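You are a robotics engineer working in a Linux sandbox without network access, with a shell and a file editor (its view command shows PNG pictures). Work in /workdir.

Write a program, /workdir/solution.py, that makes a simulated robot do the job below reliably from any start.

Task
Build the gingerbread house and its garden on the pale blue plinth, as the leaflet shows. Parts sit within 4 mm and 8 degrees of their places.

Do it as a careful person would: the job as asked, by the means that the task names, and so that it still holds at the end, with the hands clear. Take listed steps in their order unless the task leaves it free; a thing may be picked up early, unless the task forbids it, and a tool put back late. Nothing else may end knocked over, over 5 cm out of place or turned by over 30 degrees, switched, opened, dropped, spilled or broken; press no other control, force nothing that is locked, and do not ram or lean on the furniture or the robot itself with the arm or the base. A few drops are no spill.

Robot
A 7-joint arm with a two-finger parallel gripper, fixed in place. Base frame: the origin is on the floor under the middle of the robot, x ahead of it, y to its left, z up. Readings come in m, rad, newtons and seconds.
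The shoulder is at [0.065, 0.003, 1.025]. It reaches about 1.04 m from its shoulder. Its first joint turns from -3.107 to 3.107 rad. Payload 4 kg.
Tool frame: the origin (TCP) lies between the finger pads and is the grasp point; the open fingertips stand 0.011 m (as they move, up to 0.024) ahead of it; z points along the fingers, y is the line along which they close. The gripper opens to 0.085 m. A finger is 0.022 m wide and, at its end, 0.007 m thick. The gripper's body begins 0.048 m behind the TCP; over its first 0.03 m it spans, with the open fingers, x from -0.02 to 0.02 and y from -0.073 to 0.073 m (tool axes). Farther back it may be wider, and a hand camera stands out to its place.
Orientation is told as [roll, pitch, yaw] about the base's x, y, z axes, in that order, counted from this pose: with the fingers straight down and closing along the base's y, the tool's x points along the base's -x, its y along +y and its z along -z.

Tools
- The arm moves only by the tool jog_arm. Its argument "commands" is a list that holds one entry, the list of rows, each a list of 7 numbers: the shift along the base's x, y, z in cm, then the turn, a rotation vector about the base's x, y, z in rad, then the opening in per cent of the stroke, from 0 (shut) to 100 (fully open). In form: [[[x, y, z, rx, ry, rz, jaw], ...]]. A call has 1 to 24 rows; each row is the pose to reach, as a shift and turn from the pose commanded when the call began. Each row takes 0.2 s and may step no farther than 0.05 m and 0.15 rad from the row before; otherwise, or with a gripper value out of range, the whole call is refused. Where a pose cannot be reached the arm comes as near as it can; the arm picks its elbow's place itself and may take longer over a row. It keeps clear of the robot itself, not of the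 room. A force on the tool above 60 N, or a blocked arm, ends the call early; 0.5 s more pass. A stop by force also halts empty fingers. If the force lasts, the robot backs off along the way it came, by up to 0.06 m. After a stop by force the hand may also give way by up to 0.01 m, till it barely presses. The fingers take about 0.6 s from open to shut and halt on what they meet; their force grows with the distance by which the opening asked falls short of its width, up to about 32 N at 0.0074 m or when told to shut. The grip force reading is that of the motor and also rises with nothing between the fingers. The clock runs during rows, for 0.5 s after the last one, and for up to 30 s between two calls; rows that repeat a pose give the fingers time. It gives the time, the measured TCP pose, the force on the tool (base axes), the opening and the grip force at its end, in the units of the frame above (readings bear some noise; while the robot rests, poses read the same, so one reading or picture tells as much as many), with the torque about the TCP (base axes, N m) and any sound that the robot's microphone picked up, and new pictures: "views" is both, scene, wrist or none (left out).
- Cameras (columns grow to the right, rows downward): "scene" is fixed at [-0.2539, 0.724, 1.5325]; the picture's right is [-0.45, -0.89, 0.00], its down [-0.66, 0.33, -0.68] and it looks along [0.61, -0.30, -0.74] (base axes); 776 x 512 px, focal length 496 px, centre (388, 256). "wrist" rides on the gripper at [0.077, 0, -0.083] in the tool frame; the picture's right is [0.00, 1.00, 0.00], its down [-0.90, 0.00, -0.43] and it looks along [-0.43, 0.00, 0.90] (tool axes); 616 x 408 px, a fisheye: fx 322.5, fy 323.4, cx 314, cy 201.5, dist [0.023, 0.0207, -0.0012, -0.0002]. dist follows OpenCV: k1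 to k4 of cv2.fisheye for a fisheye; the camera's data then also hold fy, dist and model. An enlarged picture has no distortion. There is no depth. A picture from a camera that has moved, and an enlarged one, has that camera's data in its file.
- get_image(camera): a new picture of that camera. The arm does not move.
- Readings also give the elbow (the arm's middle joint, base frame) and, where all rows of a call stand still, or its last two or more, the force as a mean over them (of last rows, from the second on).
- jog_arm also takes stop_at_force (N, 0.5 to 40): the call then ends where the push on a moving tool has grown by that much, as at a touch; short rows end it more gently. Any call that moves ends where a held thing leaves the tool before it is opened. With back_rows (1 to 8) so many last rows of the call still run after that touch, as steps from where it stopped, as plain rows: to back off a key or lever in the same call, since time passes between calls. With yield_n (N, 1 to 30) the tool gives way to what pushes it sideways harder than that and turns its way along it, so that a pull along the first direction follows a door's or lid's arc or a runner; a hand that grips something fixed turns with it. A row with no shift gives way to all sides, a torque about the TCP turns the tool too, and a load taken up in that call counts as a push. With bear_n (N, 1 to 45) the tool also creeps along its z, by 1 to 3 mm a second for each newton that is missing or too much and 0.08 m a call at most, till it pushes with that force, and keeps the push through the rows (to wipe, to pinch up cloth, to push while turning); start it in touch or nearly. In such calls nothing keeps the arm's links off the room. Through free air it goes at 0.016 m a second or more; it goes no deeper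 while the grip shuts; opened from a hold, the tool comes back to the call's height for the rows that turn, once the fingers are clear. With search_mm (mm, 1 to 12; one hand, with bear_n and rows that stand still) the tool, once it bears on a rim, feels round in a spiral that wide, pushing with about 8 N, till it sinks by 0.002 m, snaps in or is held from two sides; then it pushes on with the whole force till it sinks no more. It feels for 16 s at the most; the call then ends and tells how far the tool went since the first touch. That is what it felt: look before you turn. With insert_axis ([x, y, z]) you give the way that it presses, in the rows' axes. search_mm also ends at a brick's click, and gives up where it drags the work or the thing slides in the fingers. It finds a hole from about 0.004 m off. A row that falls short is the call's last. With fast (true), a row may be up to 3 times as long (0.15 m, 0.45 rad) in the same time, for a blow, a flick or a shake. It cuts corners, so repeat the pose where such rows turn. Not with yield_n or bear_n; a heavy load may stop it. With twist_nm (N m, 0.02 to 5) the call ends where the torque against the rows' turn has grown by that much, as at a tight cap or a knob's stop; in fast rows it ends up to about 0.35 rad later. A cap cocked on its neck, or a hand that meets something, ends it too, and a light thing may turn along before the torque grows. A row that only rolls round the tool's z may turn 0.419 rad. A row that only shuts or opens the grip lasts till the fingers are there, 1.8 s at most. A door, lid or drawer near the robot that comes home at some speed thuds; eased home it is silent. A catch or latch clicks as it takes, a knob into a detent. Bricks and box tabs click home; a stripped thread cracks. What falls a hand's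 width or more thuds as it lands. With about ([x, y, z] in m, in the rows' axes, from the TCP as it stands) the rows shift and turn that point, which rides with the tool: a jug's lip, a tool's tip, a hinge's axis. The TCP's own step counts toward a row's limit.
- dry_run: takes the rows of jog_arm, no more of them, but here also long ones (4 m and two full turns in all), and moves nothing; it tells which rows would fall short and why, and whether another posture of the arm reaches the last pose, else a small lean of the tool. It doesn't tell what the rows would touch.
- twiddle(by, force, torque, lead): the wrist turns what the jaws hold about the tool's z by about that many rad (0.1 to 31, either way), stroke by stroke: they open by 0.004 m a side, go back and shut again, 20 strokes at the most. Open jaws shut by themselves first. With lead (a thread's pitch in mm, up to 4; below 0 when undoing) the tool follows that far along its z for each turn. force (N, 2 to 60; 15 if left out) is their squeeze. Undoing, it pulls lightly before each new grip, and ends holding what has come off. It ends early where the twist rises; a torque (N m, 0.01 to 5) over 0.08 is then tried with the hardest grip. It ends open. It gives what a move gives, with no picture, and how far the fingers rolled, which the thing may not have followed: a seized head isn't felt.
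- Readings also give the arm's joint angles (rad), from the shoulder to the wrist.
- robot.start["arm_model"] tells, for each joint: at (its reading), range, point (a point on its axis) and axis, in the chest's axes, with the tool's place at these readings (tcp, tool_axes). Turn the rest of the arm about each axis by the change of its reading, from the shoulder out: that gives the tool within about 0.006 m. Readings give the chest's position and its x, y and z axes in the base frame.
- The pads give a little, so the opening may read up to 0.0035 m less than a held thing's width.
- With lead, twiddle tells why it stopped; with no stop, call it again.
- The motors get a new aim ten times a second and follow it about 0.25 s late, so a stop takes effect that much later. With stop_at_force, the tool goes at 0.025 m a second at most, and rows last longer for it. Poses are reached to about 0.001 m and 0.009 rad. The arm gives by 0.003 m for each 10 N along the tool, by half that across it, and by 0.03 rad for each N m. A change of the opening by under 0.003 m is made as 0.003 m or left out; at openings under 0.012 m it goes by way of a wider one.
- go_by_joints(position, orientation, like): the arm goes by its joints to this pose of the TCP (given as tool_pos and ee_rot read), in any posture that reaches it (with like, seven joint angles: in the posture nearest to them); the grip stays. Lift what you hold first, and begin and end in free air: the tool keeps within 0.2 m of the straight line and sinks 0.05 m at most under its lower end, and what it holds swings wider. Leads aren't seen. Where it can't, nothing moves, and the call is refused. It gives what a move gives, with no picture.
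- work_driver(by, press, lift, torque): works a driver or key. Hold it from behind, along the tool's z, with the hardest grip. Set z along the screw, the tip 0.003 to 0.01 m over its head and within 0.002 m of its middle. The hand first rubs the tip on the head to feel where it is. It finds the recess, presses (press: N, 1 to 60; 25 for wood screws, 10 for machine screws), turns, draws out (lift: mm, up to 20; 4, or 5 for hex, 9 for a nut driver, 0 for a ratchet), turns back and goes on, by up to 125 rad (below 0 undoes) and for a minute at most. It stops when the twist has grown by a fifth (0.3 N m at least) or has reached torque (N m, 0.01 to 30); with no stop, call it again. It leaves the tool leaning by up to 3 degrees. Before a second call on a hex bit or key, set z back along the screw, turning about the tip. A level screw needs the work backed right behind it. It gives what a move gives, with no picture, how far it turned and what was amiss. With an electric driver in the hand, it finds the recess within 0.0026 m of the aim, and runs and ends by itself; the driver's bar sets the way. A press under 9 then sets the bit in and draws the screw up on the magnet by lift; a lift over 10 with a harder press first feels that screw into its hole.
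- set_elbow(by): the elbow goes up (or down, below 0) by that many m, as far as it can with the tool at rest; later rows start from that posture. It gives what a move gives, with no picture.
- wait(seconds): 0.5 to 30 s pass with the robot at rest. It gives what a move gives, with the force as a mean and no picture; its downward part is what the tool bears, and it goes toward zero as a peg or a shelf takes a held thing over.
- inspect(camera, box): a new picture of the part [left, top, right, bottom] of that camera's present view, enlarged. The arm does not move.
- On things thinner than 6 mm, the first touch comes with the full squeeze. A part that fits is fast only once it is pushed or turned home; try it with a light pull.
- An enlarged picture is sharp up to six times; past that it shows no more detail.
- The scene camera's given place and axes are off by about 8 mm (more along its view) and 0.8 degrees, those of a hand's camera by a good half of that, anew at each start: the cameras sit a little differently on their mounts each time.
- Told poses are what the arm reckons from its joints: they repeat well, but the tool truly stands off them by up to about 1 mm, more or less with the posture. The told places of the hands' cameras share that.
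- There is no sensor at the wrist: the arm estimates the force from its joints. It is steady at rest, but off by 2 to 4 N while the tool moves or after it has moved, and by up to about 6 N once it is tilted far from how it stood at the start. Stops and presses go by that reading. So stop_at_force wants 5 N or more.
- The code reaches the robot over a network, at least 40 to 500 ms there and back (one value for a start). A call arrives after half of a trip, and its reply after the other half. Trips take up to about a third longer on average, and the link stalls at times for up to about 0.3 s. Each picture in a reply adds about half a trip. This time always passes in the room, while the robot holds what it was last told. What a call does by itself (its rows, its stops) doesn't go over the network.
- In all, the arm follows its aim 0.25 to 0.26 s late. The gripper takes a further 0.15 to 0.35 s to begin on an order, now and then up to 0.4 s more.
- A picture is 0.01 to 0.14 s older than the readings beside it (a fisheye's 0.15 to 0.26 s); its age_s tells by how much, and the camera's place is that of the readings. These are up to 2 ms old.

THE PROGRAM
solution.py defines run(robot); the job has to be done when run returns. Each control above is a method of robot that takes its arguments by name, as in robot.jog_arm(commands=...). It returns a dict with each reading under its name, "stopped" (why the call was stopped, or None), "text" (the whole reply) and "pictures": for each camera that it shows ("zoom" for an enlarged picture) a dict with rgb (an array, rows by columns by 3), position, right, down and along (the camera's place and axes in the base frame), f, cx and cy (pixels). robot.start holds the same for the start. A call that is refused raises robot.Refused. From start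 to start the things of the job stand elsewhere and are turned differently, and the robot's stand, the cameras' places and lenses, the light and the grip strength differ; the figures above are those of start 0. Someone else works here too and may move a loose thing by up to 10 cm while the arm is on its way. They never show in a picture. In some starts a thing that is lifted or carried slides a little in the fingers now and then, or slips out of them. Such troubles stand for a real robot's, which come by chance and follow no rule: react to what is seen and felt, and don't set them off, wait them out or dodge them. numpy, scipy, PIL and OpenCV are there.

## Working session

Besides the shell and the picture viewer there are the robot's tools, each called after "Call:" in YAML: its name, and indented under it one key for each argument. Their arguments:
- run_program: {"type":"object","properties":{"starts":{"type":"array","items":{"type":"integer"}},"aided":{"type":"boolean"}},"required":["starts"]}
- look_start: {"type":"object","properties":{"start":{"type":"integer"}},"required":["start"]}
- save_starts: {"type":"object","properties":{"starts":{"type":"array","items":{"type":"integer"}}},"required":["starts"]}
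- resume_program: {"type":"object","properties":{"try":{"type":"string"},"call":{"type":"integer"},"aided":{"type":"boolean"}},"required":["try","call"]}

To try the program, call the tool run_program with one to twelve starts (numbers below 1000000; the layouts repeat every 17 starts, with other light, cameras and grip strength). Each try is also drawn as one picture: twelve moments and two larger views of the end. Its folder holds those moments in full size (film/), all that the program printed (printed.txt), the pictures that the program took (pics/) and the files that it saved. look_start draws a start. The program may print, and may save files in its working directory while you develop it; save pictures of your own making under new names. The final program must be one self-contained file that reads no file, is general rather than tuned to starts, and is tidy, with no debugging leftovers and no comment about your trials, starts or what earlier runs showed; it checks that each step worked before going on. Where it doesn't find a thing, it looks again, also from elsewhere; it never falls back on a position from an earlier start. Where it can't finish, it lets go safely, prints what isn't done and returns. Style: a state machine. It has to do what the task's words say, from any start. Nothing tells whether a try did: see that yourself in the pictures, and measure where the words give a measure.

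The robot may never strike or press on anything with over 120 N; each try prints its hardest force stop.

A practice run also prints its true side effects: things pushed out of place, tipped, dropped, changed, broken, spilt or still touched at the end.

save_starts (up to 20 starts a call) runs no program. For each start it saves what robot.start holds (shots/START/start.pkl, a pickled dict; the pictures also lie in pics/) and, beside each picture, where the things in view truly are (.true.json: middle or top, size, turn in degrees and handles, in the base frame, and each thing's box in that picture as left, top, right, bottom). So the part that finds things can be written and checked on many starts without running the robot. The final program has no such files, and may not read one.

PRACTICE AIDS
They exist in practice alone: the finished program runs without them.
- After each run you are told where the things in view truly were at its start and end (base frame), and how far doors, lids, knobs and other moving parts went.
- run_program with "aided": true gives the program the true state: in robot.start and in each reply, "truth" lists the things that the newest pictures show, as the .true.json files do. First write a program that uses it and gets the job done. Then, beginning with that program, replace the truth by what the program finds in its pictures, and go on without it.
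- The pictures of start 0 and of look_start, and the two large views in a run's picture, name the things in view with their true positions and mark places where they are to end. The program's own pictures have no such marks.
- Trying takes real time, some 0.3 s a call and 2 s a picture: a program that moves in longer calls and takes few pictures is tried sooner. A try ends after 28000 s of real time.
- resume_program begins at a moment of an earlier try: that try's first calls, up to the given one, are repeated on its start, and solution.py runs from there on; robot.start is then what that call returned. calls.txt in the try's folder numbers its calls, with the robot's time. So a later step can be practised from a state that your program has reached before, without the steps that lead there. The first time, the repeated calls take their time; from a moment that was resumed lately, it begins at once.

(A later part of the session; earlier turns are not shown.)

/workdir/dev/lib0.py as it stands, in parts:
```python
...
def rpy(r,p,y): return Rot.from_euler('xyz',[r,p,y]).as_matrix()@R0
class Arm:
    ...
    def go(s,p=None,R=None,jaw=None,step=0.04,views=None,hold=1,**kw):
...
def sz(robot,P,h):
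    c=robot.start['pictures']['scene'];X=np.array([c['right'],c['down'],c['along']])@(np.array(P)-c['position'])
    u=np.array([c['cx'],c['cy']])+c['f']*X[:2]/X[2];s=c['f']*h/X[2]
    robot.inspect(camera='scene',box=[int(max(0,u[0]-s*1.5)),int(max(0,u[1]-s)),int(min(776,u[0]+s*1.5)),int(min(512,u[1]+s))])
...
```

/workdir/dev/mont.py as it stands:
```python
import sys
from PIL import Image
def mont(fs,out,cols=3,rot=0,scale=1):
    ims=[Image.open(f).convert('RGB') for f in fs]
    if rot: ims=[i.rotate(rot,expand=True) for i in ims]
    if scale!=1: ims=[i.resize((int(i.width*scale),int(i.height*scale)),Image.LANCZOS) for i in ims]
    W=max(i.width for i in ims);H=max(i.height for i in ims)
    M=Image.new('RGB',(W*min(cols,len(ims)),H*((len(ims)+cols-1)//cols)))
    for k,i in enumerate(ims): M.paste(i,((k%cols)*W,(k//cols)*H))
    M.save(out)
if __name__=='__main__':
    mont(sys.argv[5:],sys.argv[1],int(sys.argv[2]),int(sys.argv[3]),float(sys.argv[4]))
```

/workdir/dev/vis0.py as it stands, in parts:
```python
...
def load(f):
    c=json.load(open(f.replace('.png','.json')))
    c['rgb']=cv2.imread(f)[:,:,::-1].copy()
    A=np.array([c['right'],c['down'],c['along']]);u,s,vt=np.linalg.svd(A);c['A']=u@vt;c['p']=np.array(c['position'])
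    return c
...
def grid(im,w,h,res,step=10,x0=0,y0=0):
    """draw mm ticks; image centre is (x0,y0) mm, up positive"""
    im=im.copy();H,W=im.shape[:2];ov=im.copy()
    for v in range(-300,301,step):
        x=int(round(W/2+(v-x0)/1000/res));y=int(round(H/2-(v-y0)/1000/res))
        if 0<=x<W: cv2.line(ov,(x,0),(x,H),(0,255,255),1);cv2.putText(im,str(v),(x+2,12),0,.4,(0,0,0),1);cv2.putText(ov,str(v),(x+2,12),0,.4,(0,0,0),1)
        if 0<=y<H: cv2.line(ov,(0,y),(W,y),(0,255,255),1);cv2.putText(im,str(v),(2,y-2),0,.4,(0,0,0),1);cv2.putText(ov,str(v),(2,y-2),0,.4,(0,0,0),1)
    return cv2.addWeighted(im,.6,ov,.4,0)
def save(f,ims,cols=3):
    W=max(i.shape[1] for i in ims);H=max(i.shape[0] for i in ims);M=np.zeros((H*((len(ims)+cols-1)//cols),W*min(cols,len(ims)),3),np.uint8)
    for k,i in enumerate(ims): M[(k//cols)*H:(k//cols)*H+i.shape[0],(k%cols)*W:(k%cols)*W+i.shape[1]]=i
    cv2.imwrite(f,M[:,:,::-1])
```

View /workdir/pics/m.png

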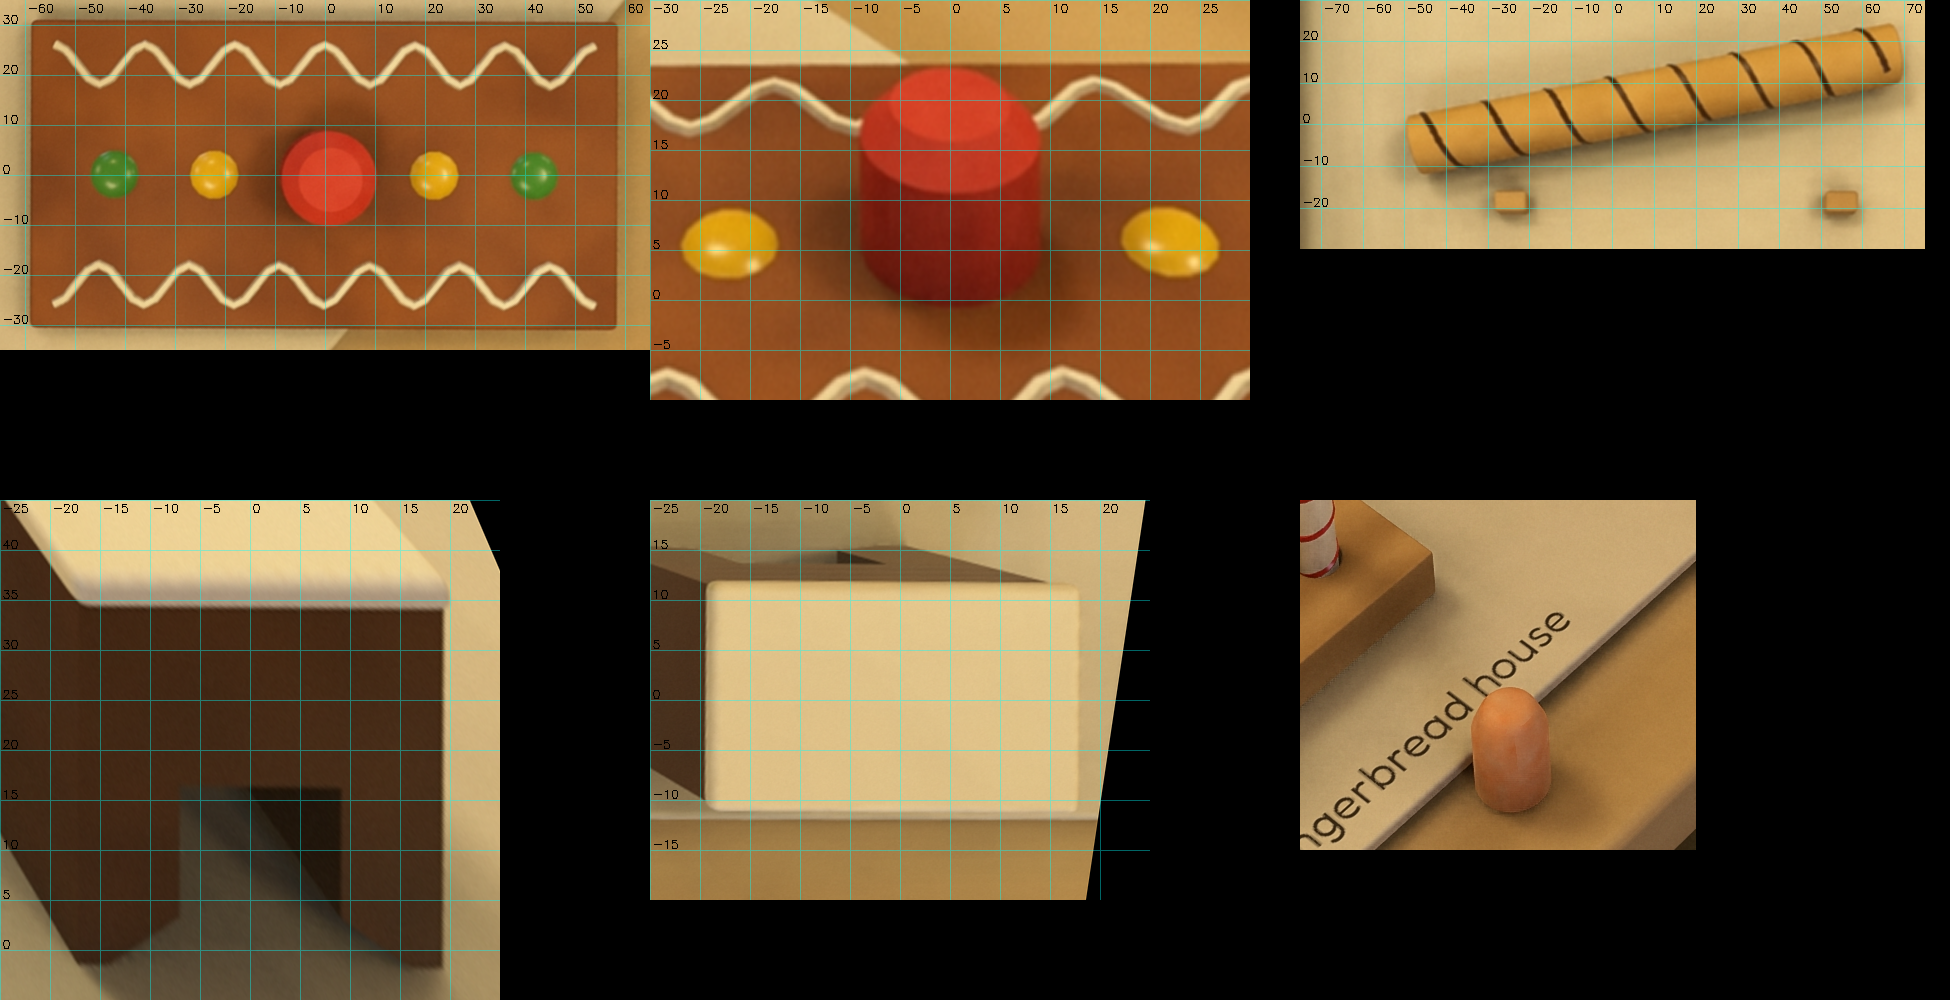

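```bash
cd /workdir; cat dev/lib0.py > solution.py; cat >> solution.py <<'EOF'
def run(robot):
    a=Arm(robot); R=rpy(0,0,-math.pi/2)
    for n,x,y,top,w in [('gabF',.555,.355,.834,6.6),('gabB',.6,.355,.834,6.3),('wall',.555,.48,.796,6.0),('tree1',.51,.49,.791,5.75),('tree2',.51,.405,.791,5.5),('fig',.465,.32,.796,6.3),('fence1',.465,.49,.769,5.25)]:
        a.go([x,y,0.88],R,jaw=25)
        a.go([x,y,top+0.004])
        a.go(jaw=11.5/0.85,hold=0)
        r=a.go(jaw=w/0.85,hold=0)
        print(n,w,r['gripper_width'],r['grip_force'],end=' | ')
        a.go(a.p+[0,0,0.002],step=0.004); r=a.go(a.p-[0,0,0.001],hold=0);f0=r['contact_force'][2]
        for k in range(6):
            r=a.go(a.p-[0,0,0.0012],hold=0)
            print(f"{(top+0.004-r['tool_pos'][2])*1000:.1f}:{r['contact_force'][2]-f0:.1f}({r['grip_force']})",end=' ')
            if r['contact_force'][2]-f0>14: break
        print(r['gripper_width'])
        a.go([x,y,top+0.004],hold=0)
        a.go(jaw=25,hold=0)
        a.go([x,y,0.88])
    for n,x,y,z,yaw,ws,o in [('candy',.39,.5,.795,-90,[9.8,9.4,9,8,7],25),('gum',.32,.455,.748,-90,[17.8,17.4,17,16,14],45),('roll',.468,-.109,.751,-80,[14,13.5,13,12,11],30),('chim',.351,-.233,.769,-90,[23,22.5,22,21.5,21,20,18],45),('knob',.605,-.122,.758,-50,[17.8,17.4,17,16,14],40)]:
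        a.go([x,y,0.88],rpy(0,0,math.radians(yaw)),jaw=o)
        a.go([x,y,z])
        print(n,end=' ')
        for w in ws:
            r=a.go(jaw=w/0.85,hold=0)
            print(w,r['gripper_width'],r['grip_force'],end=' | ')
            a.go(jaw=o,hold=0)
        print()
        a.go([x,y,0.88])
EOF
```

```text
(no output)
```

Call:
run_program:
  starts: [12]

```text
start 12: the program ran to its end; ended at 248 s after 174 calls; force stops 0; side effects: ginger lower2 broken; ginger fence1 broken; picture: runs/010_start12/film.png
truly, at the start (base frame, m): candy stick middle [0.39, 0.5, 0.76], turned -90.0 degrees; window gable middle [0.6, 0.355, 0.781], turned -90.0 degrees; side wall middle [0.6, 0.48, 0.762], turned -90.0 degrees; side wall middle [0.555, 0.48, 0.762], turned -90.0 degrees; chocolate chimney middle [0.351, -0.233, 0.745], turned -90.0 degrees; door gable middle [0.555, 0.355, 0.781], turned -90.0 degrees; dark tree half middle [0.51, 0.49, 0.76], turned -90.0 degrees; dark tree half middle [0.51, 0.405, 0.76], turned -90.0 degrees; biscuit door middle [0.51, 0.32, 0.755], turned -90.0 degrees; gingerbread figure middle [0.465, 0.32, 0.763], turned -90.0 degrees; wafer fence middle [0.465, 0.49, 0.749], turned -90.0 degrees; wafer fence middle [0.465, 0.405, 0.749], turned -90.0 degrees; light tree half middle [0.38, -0.08, 0.759], turned -90.0 degrees; roof panel middle [0.605, -0.122, 0.736], turned -50.0 degrees; gumdrop middle [0.32, 0.455, 0.734], turned -80.0 degrees; light tree half middle [0.38, -0.165, 0.759], turned -90.0 degrees
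truly, at the end (base frame, m): candy stick middle [0.39, 0.5, 0.76], turned -90.0 degrees; window gable middle [0.6, 0.355, 0.781], turned -90.0 degrees; side wall middle [0.6, 0.48, 0.762], turned -90.0 degrees; side wall middle [0.555, 0.48, 0.762], turned -90.0 degrees; chocolate chimney middle [0.351, -0.233, 0.745], turned -90.0 degrees; door gable middle [0.555, 0.354, 0.781], turned -90.0 degrees; dark tree half middle [0.51, 0.49, 0.76], turned -90.0 degrees; dark tree half middle [15.6, 7.6, -59.981], turned -90.0 degrees; biscuit door middle [0.51, 0.32, 0.755], turned -90.0 degrees; gingerbread figure middle [0.465, 0.32, 0.763], turned -90.0 degrees; wafer fence middle [18.6, 7.6, -59.992], turned -90.0 degrees; wafer fence middle [0.465, 0.405, 0.749], turned -90.0 degrees; light tree half middle [0.38, -0.08, 0.759], turned -90.0 degrees; roof panel middle [0.605, -0.122, 0.736], turned -50.0 degrees; gumdrop middle [0.321, 0.455, 0.734], turned -81.0 degrees; light tree half middle [0.38, -0.165, 0.759], turned -90.0 degrees
gabF 6.6 0.0067 3.3 | -0.4:1.3(3.5) -0.4:3.7(3.5) 0.2:4.3(3.5) 1.0:4.7(3.6) 2.6:5.3(3.4) 3.7:5.6(3.6) 0.0067
gabB 6.3 0.0067 3.8 | 0.0:1.1(4.2) 0.4:2.9(3.8) 0.4:4.7(4.5) 0.5:5.3(4.8) 1.3:5.9(5.4) 2.9:6.2(4.6) 0.0067
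wall 6.0 0.0067 4.8 | 0.4:2.2(5.0) 0.4:3.8(4.5) 0.4:5.5(3.9) 0.7:6.6(4.4) 1.2:6.8(5.1) 2.1:6.3(4.0) 0.0067
tree1 5.75 0.0067 4.8 | 0.0:1.6(5.3) 0.0:3.3(4.8) -0.1:5.8(5.3) 0.6:6.8(5.8) 1.2:7.2(5.7) 2.1:7.1(4.9) 0.0067
tree2 5.5 0.0087 21.1 | 0.4:0.4(20.7) 1.7:0.8(21.5) 2.9:1.0(21.2) 4.1:1.2(21.3) 5.1:2.2(20.6) 6.3:1.7(21.7) 0.0087
fig 6.3 0.0067 2.7 | -0.1:0.6(2.5) 0.0:2.5(2.2) 0.7:4.1(2.8) 1.1:5.5(2.4) 4.0:5.0(2.7) 5.4:5.0(3.2) 0.0067
fence1 5.25 0.0109 30.4 | 0.3:0.5(30.0) 1.2:0.9(29.9) 1.3:2.5(30.1) 1.3:4.3(30.0) 1.3:7.2(29.8) 1.3:8.7(30.2) 0.0109
candy 9.8 0.0101 2.6 | 9.4 0.0101 1.0 | 9 0.0101 1.4 | 8 0.0101 5.7 | 7 0.0101 19.8 | 
gum 17.8 0.0185 1.1 | 17.4 0.0176 1.4 | 17 0.0176 0.7 | 16 0.0171 4.4 | 14 0.0168 13.1 | 
roll 14 0.014 0.0 | 13.5 0.014 0.0 | 13 0.0132 0.8 | 12 0.0123 0.9 | 11 0.0109 3.2 | 
chim 23 0.0232 0.1 | 22.5 0.0224 1.0 | 22 0.0224 0.2 | 21.5 0.0224 2.4 | 21 0.0224 14.1 | 20 0.0224 12.6 | 18 0.0224 23.5 | 
knob 17.8 0.0179 1.3 | 17.4 0.0179 0.7 | 17 0.0179 2.5 | 16 0.0179 6.1 | 14 0.0179 17.3 |
```

```bash
cd /workdir; cat dev/lib0.py > solution.py; cat >> solution.py <<'EOF'
def run(robot):
    a=Arm(robot); R=rpy(0,0,-math.pi/2)
    for n,x,y,top,w,X,Y in [('gabF',.555,.355,.834,6.3,-16,0),('fence',.465,.405,.769,6.3,-86,75),('candy',.39,.5,.791,8.5,-86,-30)]:
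        a.go([x,y,0.88],R,jaw=25)
        z=top+0.004
        a.go([x,y,z])
        r=a.go(jaw=w/0.85,hold=0); pg=np.array(r['tool_pos']); print(n,pg,r['grip_force'])
        a.go(a.p+[0,0,0.02],step=0.005)
        a.go([x,y,0.93]); 
        T=np.array([0.5004+X/1000,0.1202+Y/1000,z])
        a.go([T[0],T[1],0.93]); a.go(T+[0,0,0.04],rpy(0,0,-math.pi/2-0.8)); sz(robot,[T[0],T[1],0.785],0.04)
        r=a.go(T+[0,0,0.016],R,views='wrist'); robot.inspect(camera='wrist',box=[214,70,414,270])
        for dx,dy in [(0,0),(.6,0),(-.6,0),(1.1,0),(-1.1,0),(0,1),(0,-1),(1.6,0),(-1.6,0),(0,1.8),(0,-1.8),(2.2,0),(0,2.6)]:
            q=T+[dx/1000,dy/1000,0]
            a.go(q+[0,0,0.019],hold=0)
            r0=a.go(q+[0,0,0.015],hold=0)
            r=a.go(q+[0,0,0.010],step=0.002,hold=0)
            print(f" {dx},{dy}:",((np.array(r0['tool_pos'])-T)*1000).round(1),((np.array(r['tool_pos'])-T)*1000).round(1),(np.array(r['contact_force'])-r0['contact_force']).round(1),r['grip_force'])
            a.go(q+[0,0,0.019],step=0.003,hold=0)
        robot.inspect(camera='wrist',box=[214,70,414,270])
        a.go(T+[0,0,0.016]);a.go(T,step=0.003)
        a.go(jaw=25,hold=0)
        a.go([T[0],T[1],0.93]); a.go([x,y,0.93])
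EOF
```

```text
(no output)
```

Call:
run_program:
  starts: [12]

```text
start 12: the program ran to its end; ended at 289 s after 204 calls; force stops 0; side effects: none; picture: runs/011_start12/film.png
truly, at the start (base frame, m): candy stick middle [0.39, 0.5, 0.76], turned -90.0 degrees; window gable middle [0.6, 0.355, 0.781], turned -90.0 degrees; side wall middle [0.6, 0.48, 0.762], turned -90.0 degrees; side wall middle [0.555, 0.48, 0.762], turned -90.0 degrees; chocolate chimney middle [0.351, -0.233, 0.745], turned -90.0 degrees; door gable middle [0.555, 0.355, 0.781], turned -90.0 degrees; dark tree half middle [0.51, 0.49, 0.76], turned -90.0 degrees; dark tree half middle [0.51, 0.405, 0.76], turned -90.0 degrees; biscuit door middle [0.51, 0.32, 0.755], turned -90.0 degrees; gingerbread figure middle [0.465, 0.32, 0.763], turned -90.0 degrees; wafer fence middle [0.465, 0.49, 0.749], turned -90.0 degrees; wafer fence middle [0.465, 0.405, 0.749], turned -90.0 degrees; light tree half middle [0.38, -0.08, 0.759], turned -90.0 degrees; roof panel middle [0.605, -0.122, 0.736], turned -50.0 degrees; gumdrop middle [0.32, 0.455, 0.734], turned -80.0 degrees; light tree half middle [0.38, -0.165, 0.759], turned -90.0 degrees
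truly, at the end (base frame, m): candy stick middle [0.414, 0.09, 0.761], turned -90.0 degrees; window gable middle [0.6, 0.355, 0.781], turned -90.0 degrees; side wall middle [0.6, 0.48, 0.762], turned -90.0 degrees; side wall middle [0.555, 0.48, 0.762], turned -90.0 degrees; chocolate chimney middle [0.351, -0.233, 0.745], turned -90.0 degrees; door gable middle [0.484, 0.12, 0.782], turned -90.0 degrees; dark tree half middle [0.51, 0.49, 0.76], turned -90.0 degrees; dark tree half middle [0.51, 0.405, 0.76], turned -90.0 degrees; biscuit door middle [0.51, 0.32, 0.755], turned -90.0 degrees; gingerbread figure middle [0.465, 0.32, 0.763], turned -90.0 degrees; wafer fence middle [0.465, 0.49, 0.749], turned -90.0 degrees; wafer fence middle [0.414, 0.195, 0.75], turned -90.0 degrees; light tree half middle [0.38, -0.08, 0.759], turned -90.0 degrees; roof panel middle [0.605, -0.122, 0.736], turned -50.0 degrees; gumdrop middle [0.32, 0.455, 0.734], turned -80.0 degrees; light tree half middle [0.38, -0.165, 0.759], turned -90.0 degrees

 0,0: [ 0.1  0.  15. ] [ 0.3  0.1 10.2] [-0.4  0.2  1.5] 1.4
 0.6,0: [ 0.9  0.2 15.3] [ 0.9 -0.1  9.8] [ 1.7  0.  -0.7] 2.0
 -0.6,0: [-0.7 -0.1 14.4] [-0.3  0.  10.3] [-2.2  0.4  0.3] 1.7
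 1.1,0: [ 1.1  0.1 15.1] [ 1.6  0.2 11. ] [-1.9 -0.2  2.8] 1.8
 -1.1,0: [-1.2 -0.1 14.3] [-0.7  0.1  9.5] [ 1.6 -1.5 -1.7] 1.8
 0,1: [ 0.2  1.  15.2] [0.1 1.  9.8] [-0.1  0.  -0.2] 1.6
 0,-1: [ 0.2 -1.  14.9] [ 0.4 -0.9 10.3] [-0.1  1.3  1. ] 2.3
 1.6,0: [ 2.   0.1 15.3] [ 1.9  0.1 10.3] [ 0.9 -2.   2.3] 2.0
 -1.6,0: [-1.9 -0.4 14.7] [-1.2  0.6  9.7] [-0.8  0.8  1.7] 1.6
 0,1.8: [ 0.1  1.8 15.4] [ 0.1  1.8 10.2] [-0.1 -0.7  2.2] 1.8
 0,-1.8: [-0.2 -1.7 15.4] [ 0.4 -1.5 10.3] [0.3 0.8 1.5] 1.3
 2.2,0: [ 2.3 -0.6 15.4] [ 2.   0.2 10.1] [ 0.  -0.1  0.1] 1.6
 0,2.6: [ 0.   3.  14.7] [-0.1  3.4 10. ] [ 0.3  1.7 -0.8] 1.8
fence [0.4651 0.4049 0.773 ] 3.0
 0,0: [ 0.4  0.  15.1] [0.1 0.1 9.7] [ 0.  -0.4  3.3] 3.0
 0.6,0: [ 0.4  0.4 14.5] [ 0.4  0.3 10.8] [-1.5 -1.4  3.1] 3.1
 -0.6,0: [-0.7 -0.6 14.6] [-0.3 -0.6  9.8] [-0.5 -0.6  1. ] 2.8
 1.1,0: [ 1.2 -0.4 14.7] [ 1.7  0.4 12.3] [ 0.1 -1.4  4. ] 3.2
 -1.1,0: [-0.7  0.  14.8] [-1.  -0.3 10.1] [ 2.7  1.1 -0.9] 3.1
 0,1: [ 0.2  1.2 14.9] [ 0.   0.9 10.3] [ 0.2 -0.1  0.4] 2.9
 0,-1: [-0.2 -1.1 15.2] [ 0.4 -0.9 10.5] [0.1 0.  0.4] 3.5
 1.6,0: [ 1.6  0.1 15.2] [ 2.   0.  11.6] [ 0.8 -0.1  2.3] 3.2
 -1.6,0: [-1.2 -0.1 15.2] [-0.9 -0.1 10.5] [ 0.8 -0.5  2.6] 3.0
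 0,1.8: [ 0.   2.  15.4] [ 0.3  2.1 11.1] [-0.7  0.2  2.9] 3.7
 0,-1.8: [ 0.6 -2.  14.7] [ 0.7 -1.3 10.4] [ 2.4 -0.3  1.4] 2.8
 2.2,0: [ 2.  -0.2 14.7] [ 2.5  0.  11.2] [-0.1 -1.1  4. ] 3.2
 0,2.6: [ 0.1  3.4 14.7] [-0.1  2.7 10.3] [ 0.1 -2.3  3. ] 3.3
candy [0.3898 0.5    0.795 ] 6.3
 0,0: [ 0.4  0.3 14.4] [-0.1 -0.3  9.3] [ 0.1 -1.  -0.2] 6.1
 0.6,0: [ 1.   0.4 14.5] [ 0.6 -0.2 10. ] [1.5 0.6 0.8] 6.4
 -0.6,0: [-0.3  0.  14.7] [-0.3 -0.2  9.9] [0.5 1.  1.7] 6.4
 1.1,0: [ 1.8  0.1 14.9] [ 1.7  0.1 12.8] [-1.4  0.2  8.4] 6.3
 -1.1,0: [-0.5  0.  14.5] [-0.8  0.1 10.1] [ 2.4  1.2 -1.3] 6.3
 0,1: [ 0.4  1.2 15. ] [ 0.5  0.7 10.1] [ 0.1 -2.5 -0.2] 6.0
 0,-1: [-0.3 -1.  15.2] [ 0.4 -0.6 11.6] [-0.3 -0.2  2. ] 6.1
 1.6,0: [ 2.   0.2 14.7] [ 2.1 -0.1 12.6] [-0.9  0.3  8. ] 6.2
 -1.6,0: [-1.  -0.3 14.9] [-1.1  0.3  9.9] [ 1.8 -0.4  0.6] 6.7
 0,1.8: [ 0.2  1.8 15.4] [ 0.6  2.1 12.6] [ 0.1 -0.8  5.8] 6.5
 0,-1.8: [ 0.3 -1.2 14.5] [ 0.3 -1.5 12.6] [-1.3  0.5  4.2] 6.3
 2.2,0: [ 2.1  0.3 14.7] [ 2.8  0.1 12.5] [-0.3  0.8  4.7] 5.9
 0,2.6: [ 0.5  2.7 14.8] [ 0.6  2.5 12.5] [0.4 0.  5.5] 6.5
```

```bash
cd /workdir; d=$(ls -d runs/*/|tail -1); python3 dev/mont.py pics/m.png 4 0 0.6 $(ls $d/pics/*.png|tail -n +3)
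```

```text
(no output)
```

View /workdir/pics/m.png

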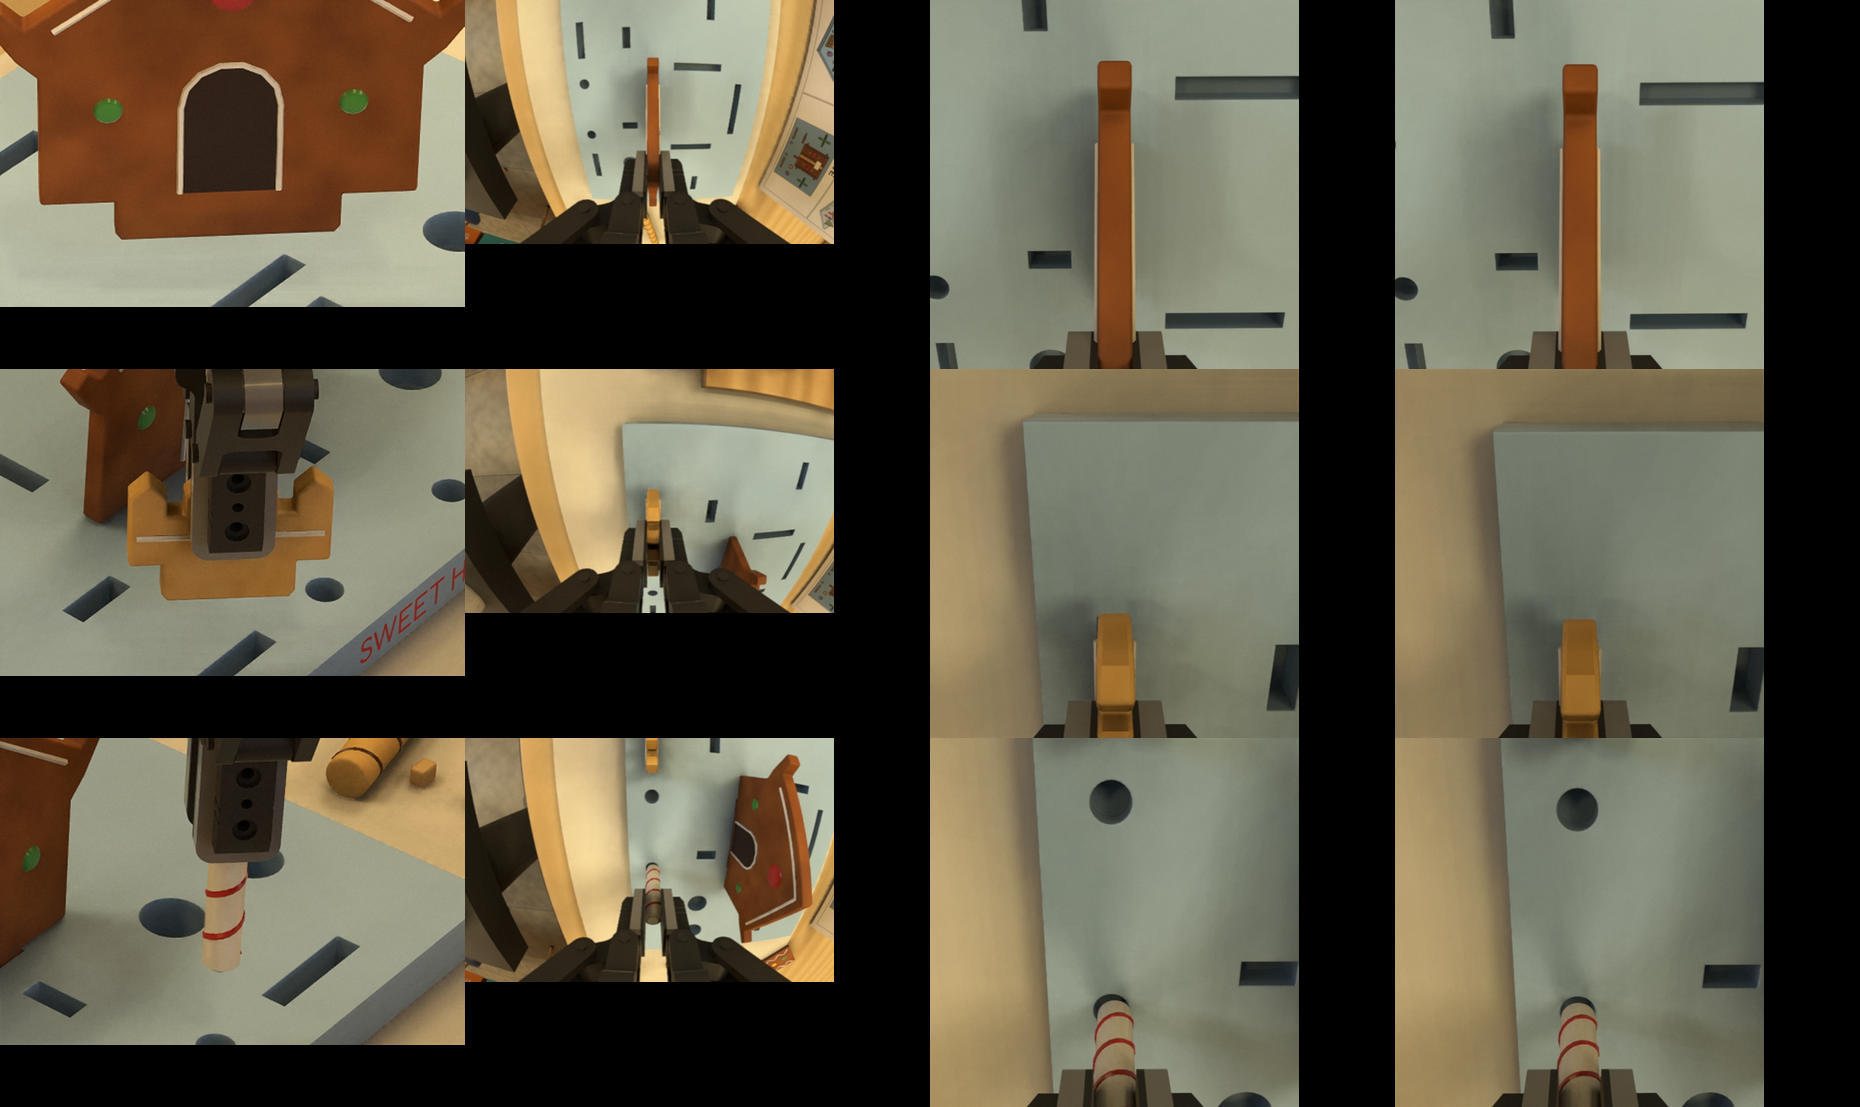

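```bash
cd /workdir/dev; cat > t5.py <<'EOF'
from vis0 import *
import pickle
# leaflet's top view -> kit coordinates
im=cv2.imread('../runs/005_start12/pics/003_zoom.png')[::-1,::-1].copy()
src=np.float32([[71,125],[512,152],[487,467],[53,431]]);s=4
dst=np.float32([[0,0],[280,0],[280,210],[0,210]])*s+40
o=cv2.warpPerspective(im,cv2.getPerspectiveTransform(src,dst),(280*s+80,210*s+80),flags=cv2.INTER_CUBIC)[:,:,::-1]
a=grid(np.ascontiguousarray(o),0,0,0.001/s,10)
save('../pics/m.png',[a],1)
# closed form FK check
def Rz(a):return Rot.from_euler('z',a).as_matrix()
def Ry(a):return Rot.from_euler('y',a).as_matrix()
for i in (0,3,6,11):
    d=pickle.load(open(f'../shots/{i}/start.pkl','rb'));q=d['joint angles']
    A=Rz(q[0])@Ry(q[1]);B=A@Rz(-q[2])@Ry(q[3]);C=B@Rz(-q[4])@Ry(q[5])@Rz(np.pi-q[6])
    p=np.array([.06,0,1.025])+A[:,2]*.4208+B[:,2]*.3144+C[:,2]*.3095
    print(p.round(4),d['tool_pos'],C.round(2).tolist(),d['arm_model']['point'][0])
EOF
python3 t5.py
```

```text
[ 0.4561 -0.0418  1.0381] [0.459, -0.0292, 1.0469] [[-1.0, 0.0, 0.0], [0.0, 1.0, 0.0], [-0.0, 0.0, -1.0]] [0.06, 0.0, -0.1284]
[0.5503 0.0557 0.9836] [0.5408, 0.0553, 0.9892] [[-1.0, -0.0, 0.0], [-0.0, 1.0, -0.0], [-0.0, -0.0, -1.0]] [0.06, 0.0, -0.1284]
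[0.1492 0.435  1.0114] [0.1475, 0.4353, 1.0115] [[-1.0, -0.0, 0.0], [-0.0, 1.0, 0.0], [-0.0, 0.0, -1.0]] [0.06, 0.0, -0.1284]
[ 0.534  -0.0407  1.0104] [0.5419, -0.0402, 1.0056] [[-1.0, 0.0, 0.0], [0.0, 1.0, -0.0], [-0.0, -0.0, -1.0]] [0.06, 0.0, -0.1284]
```

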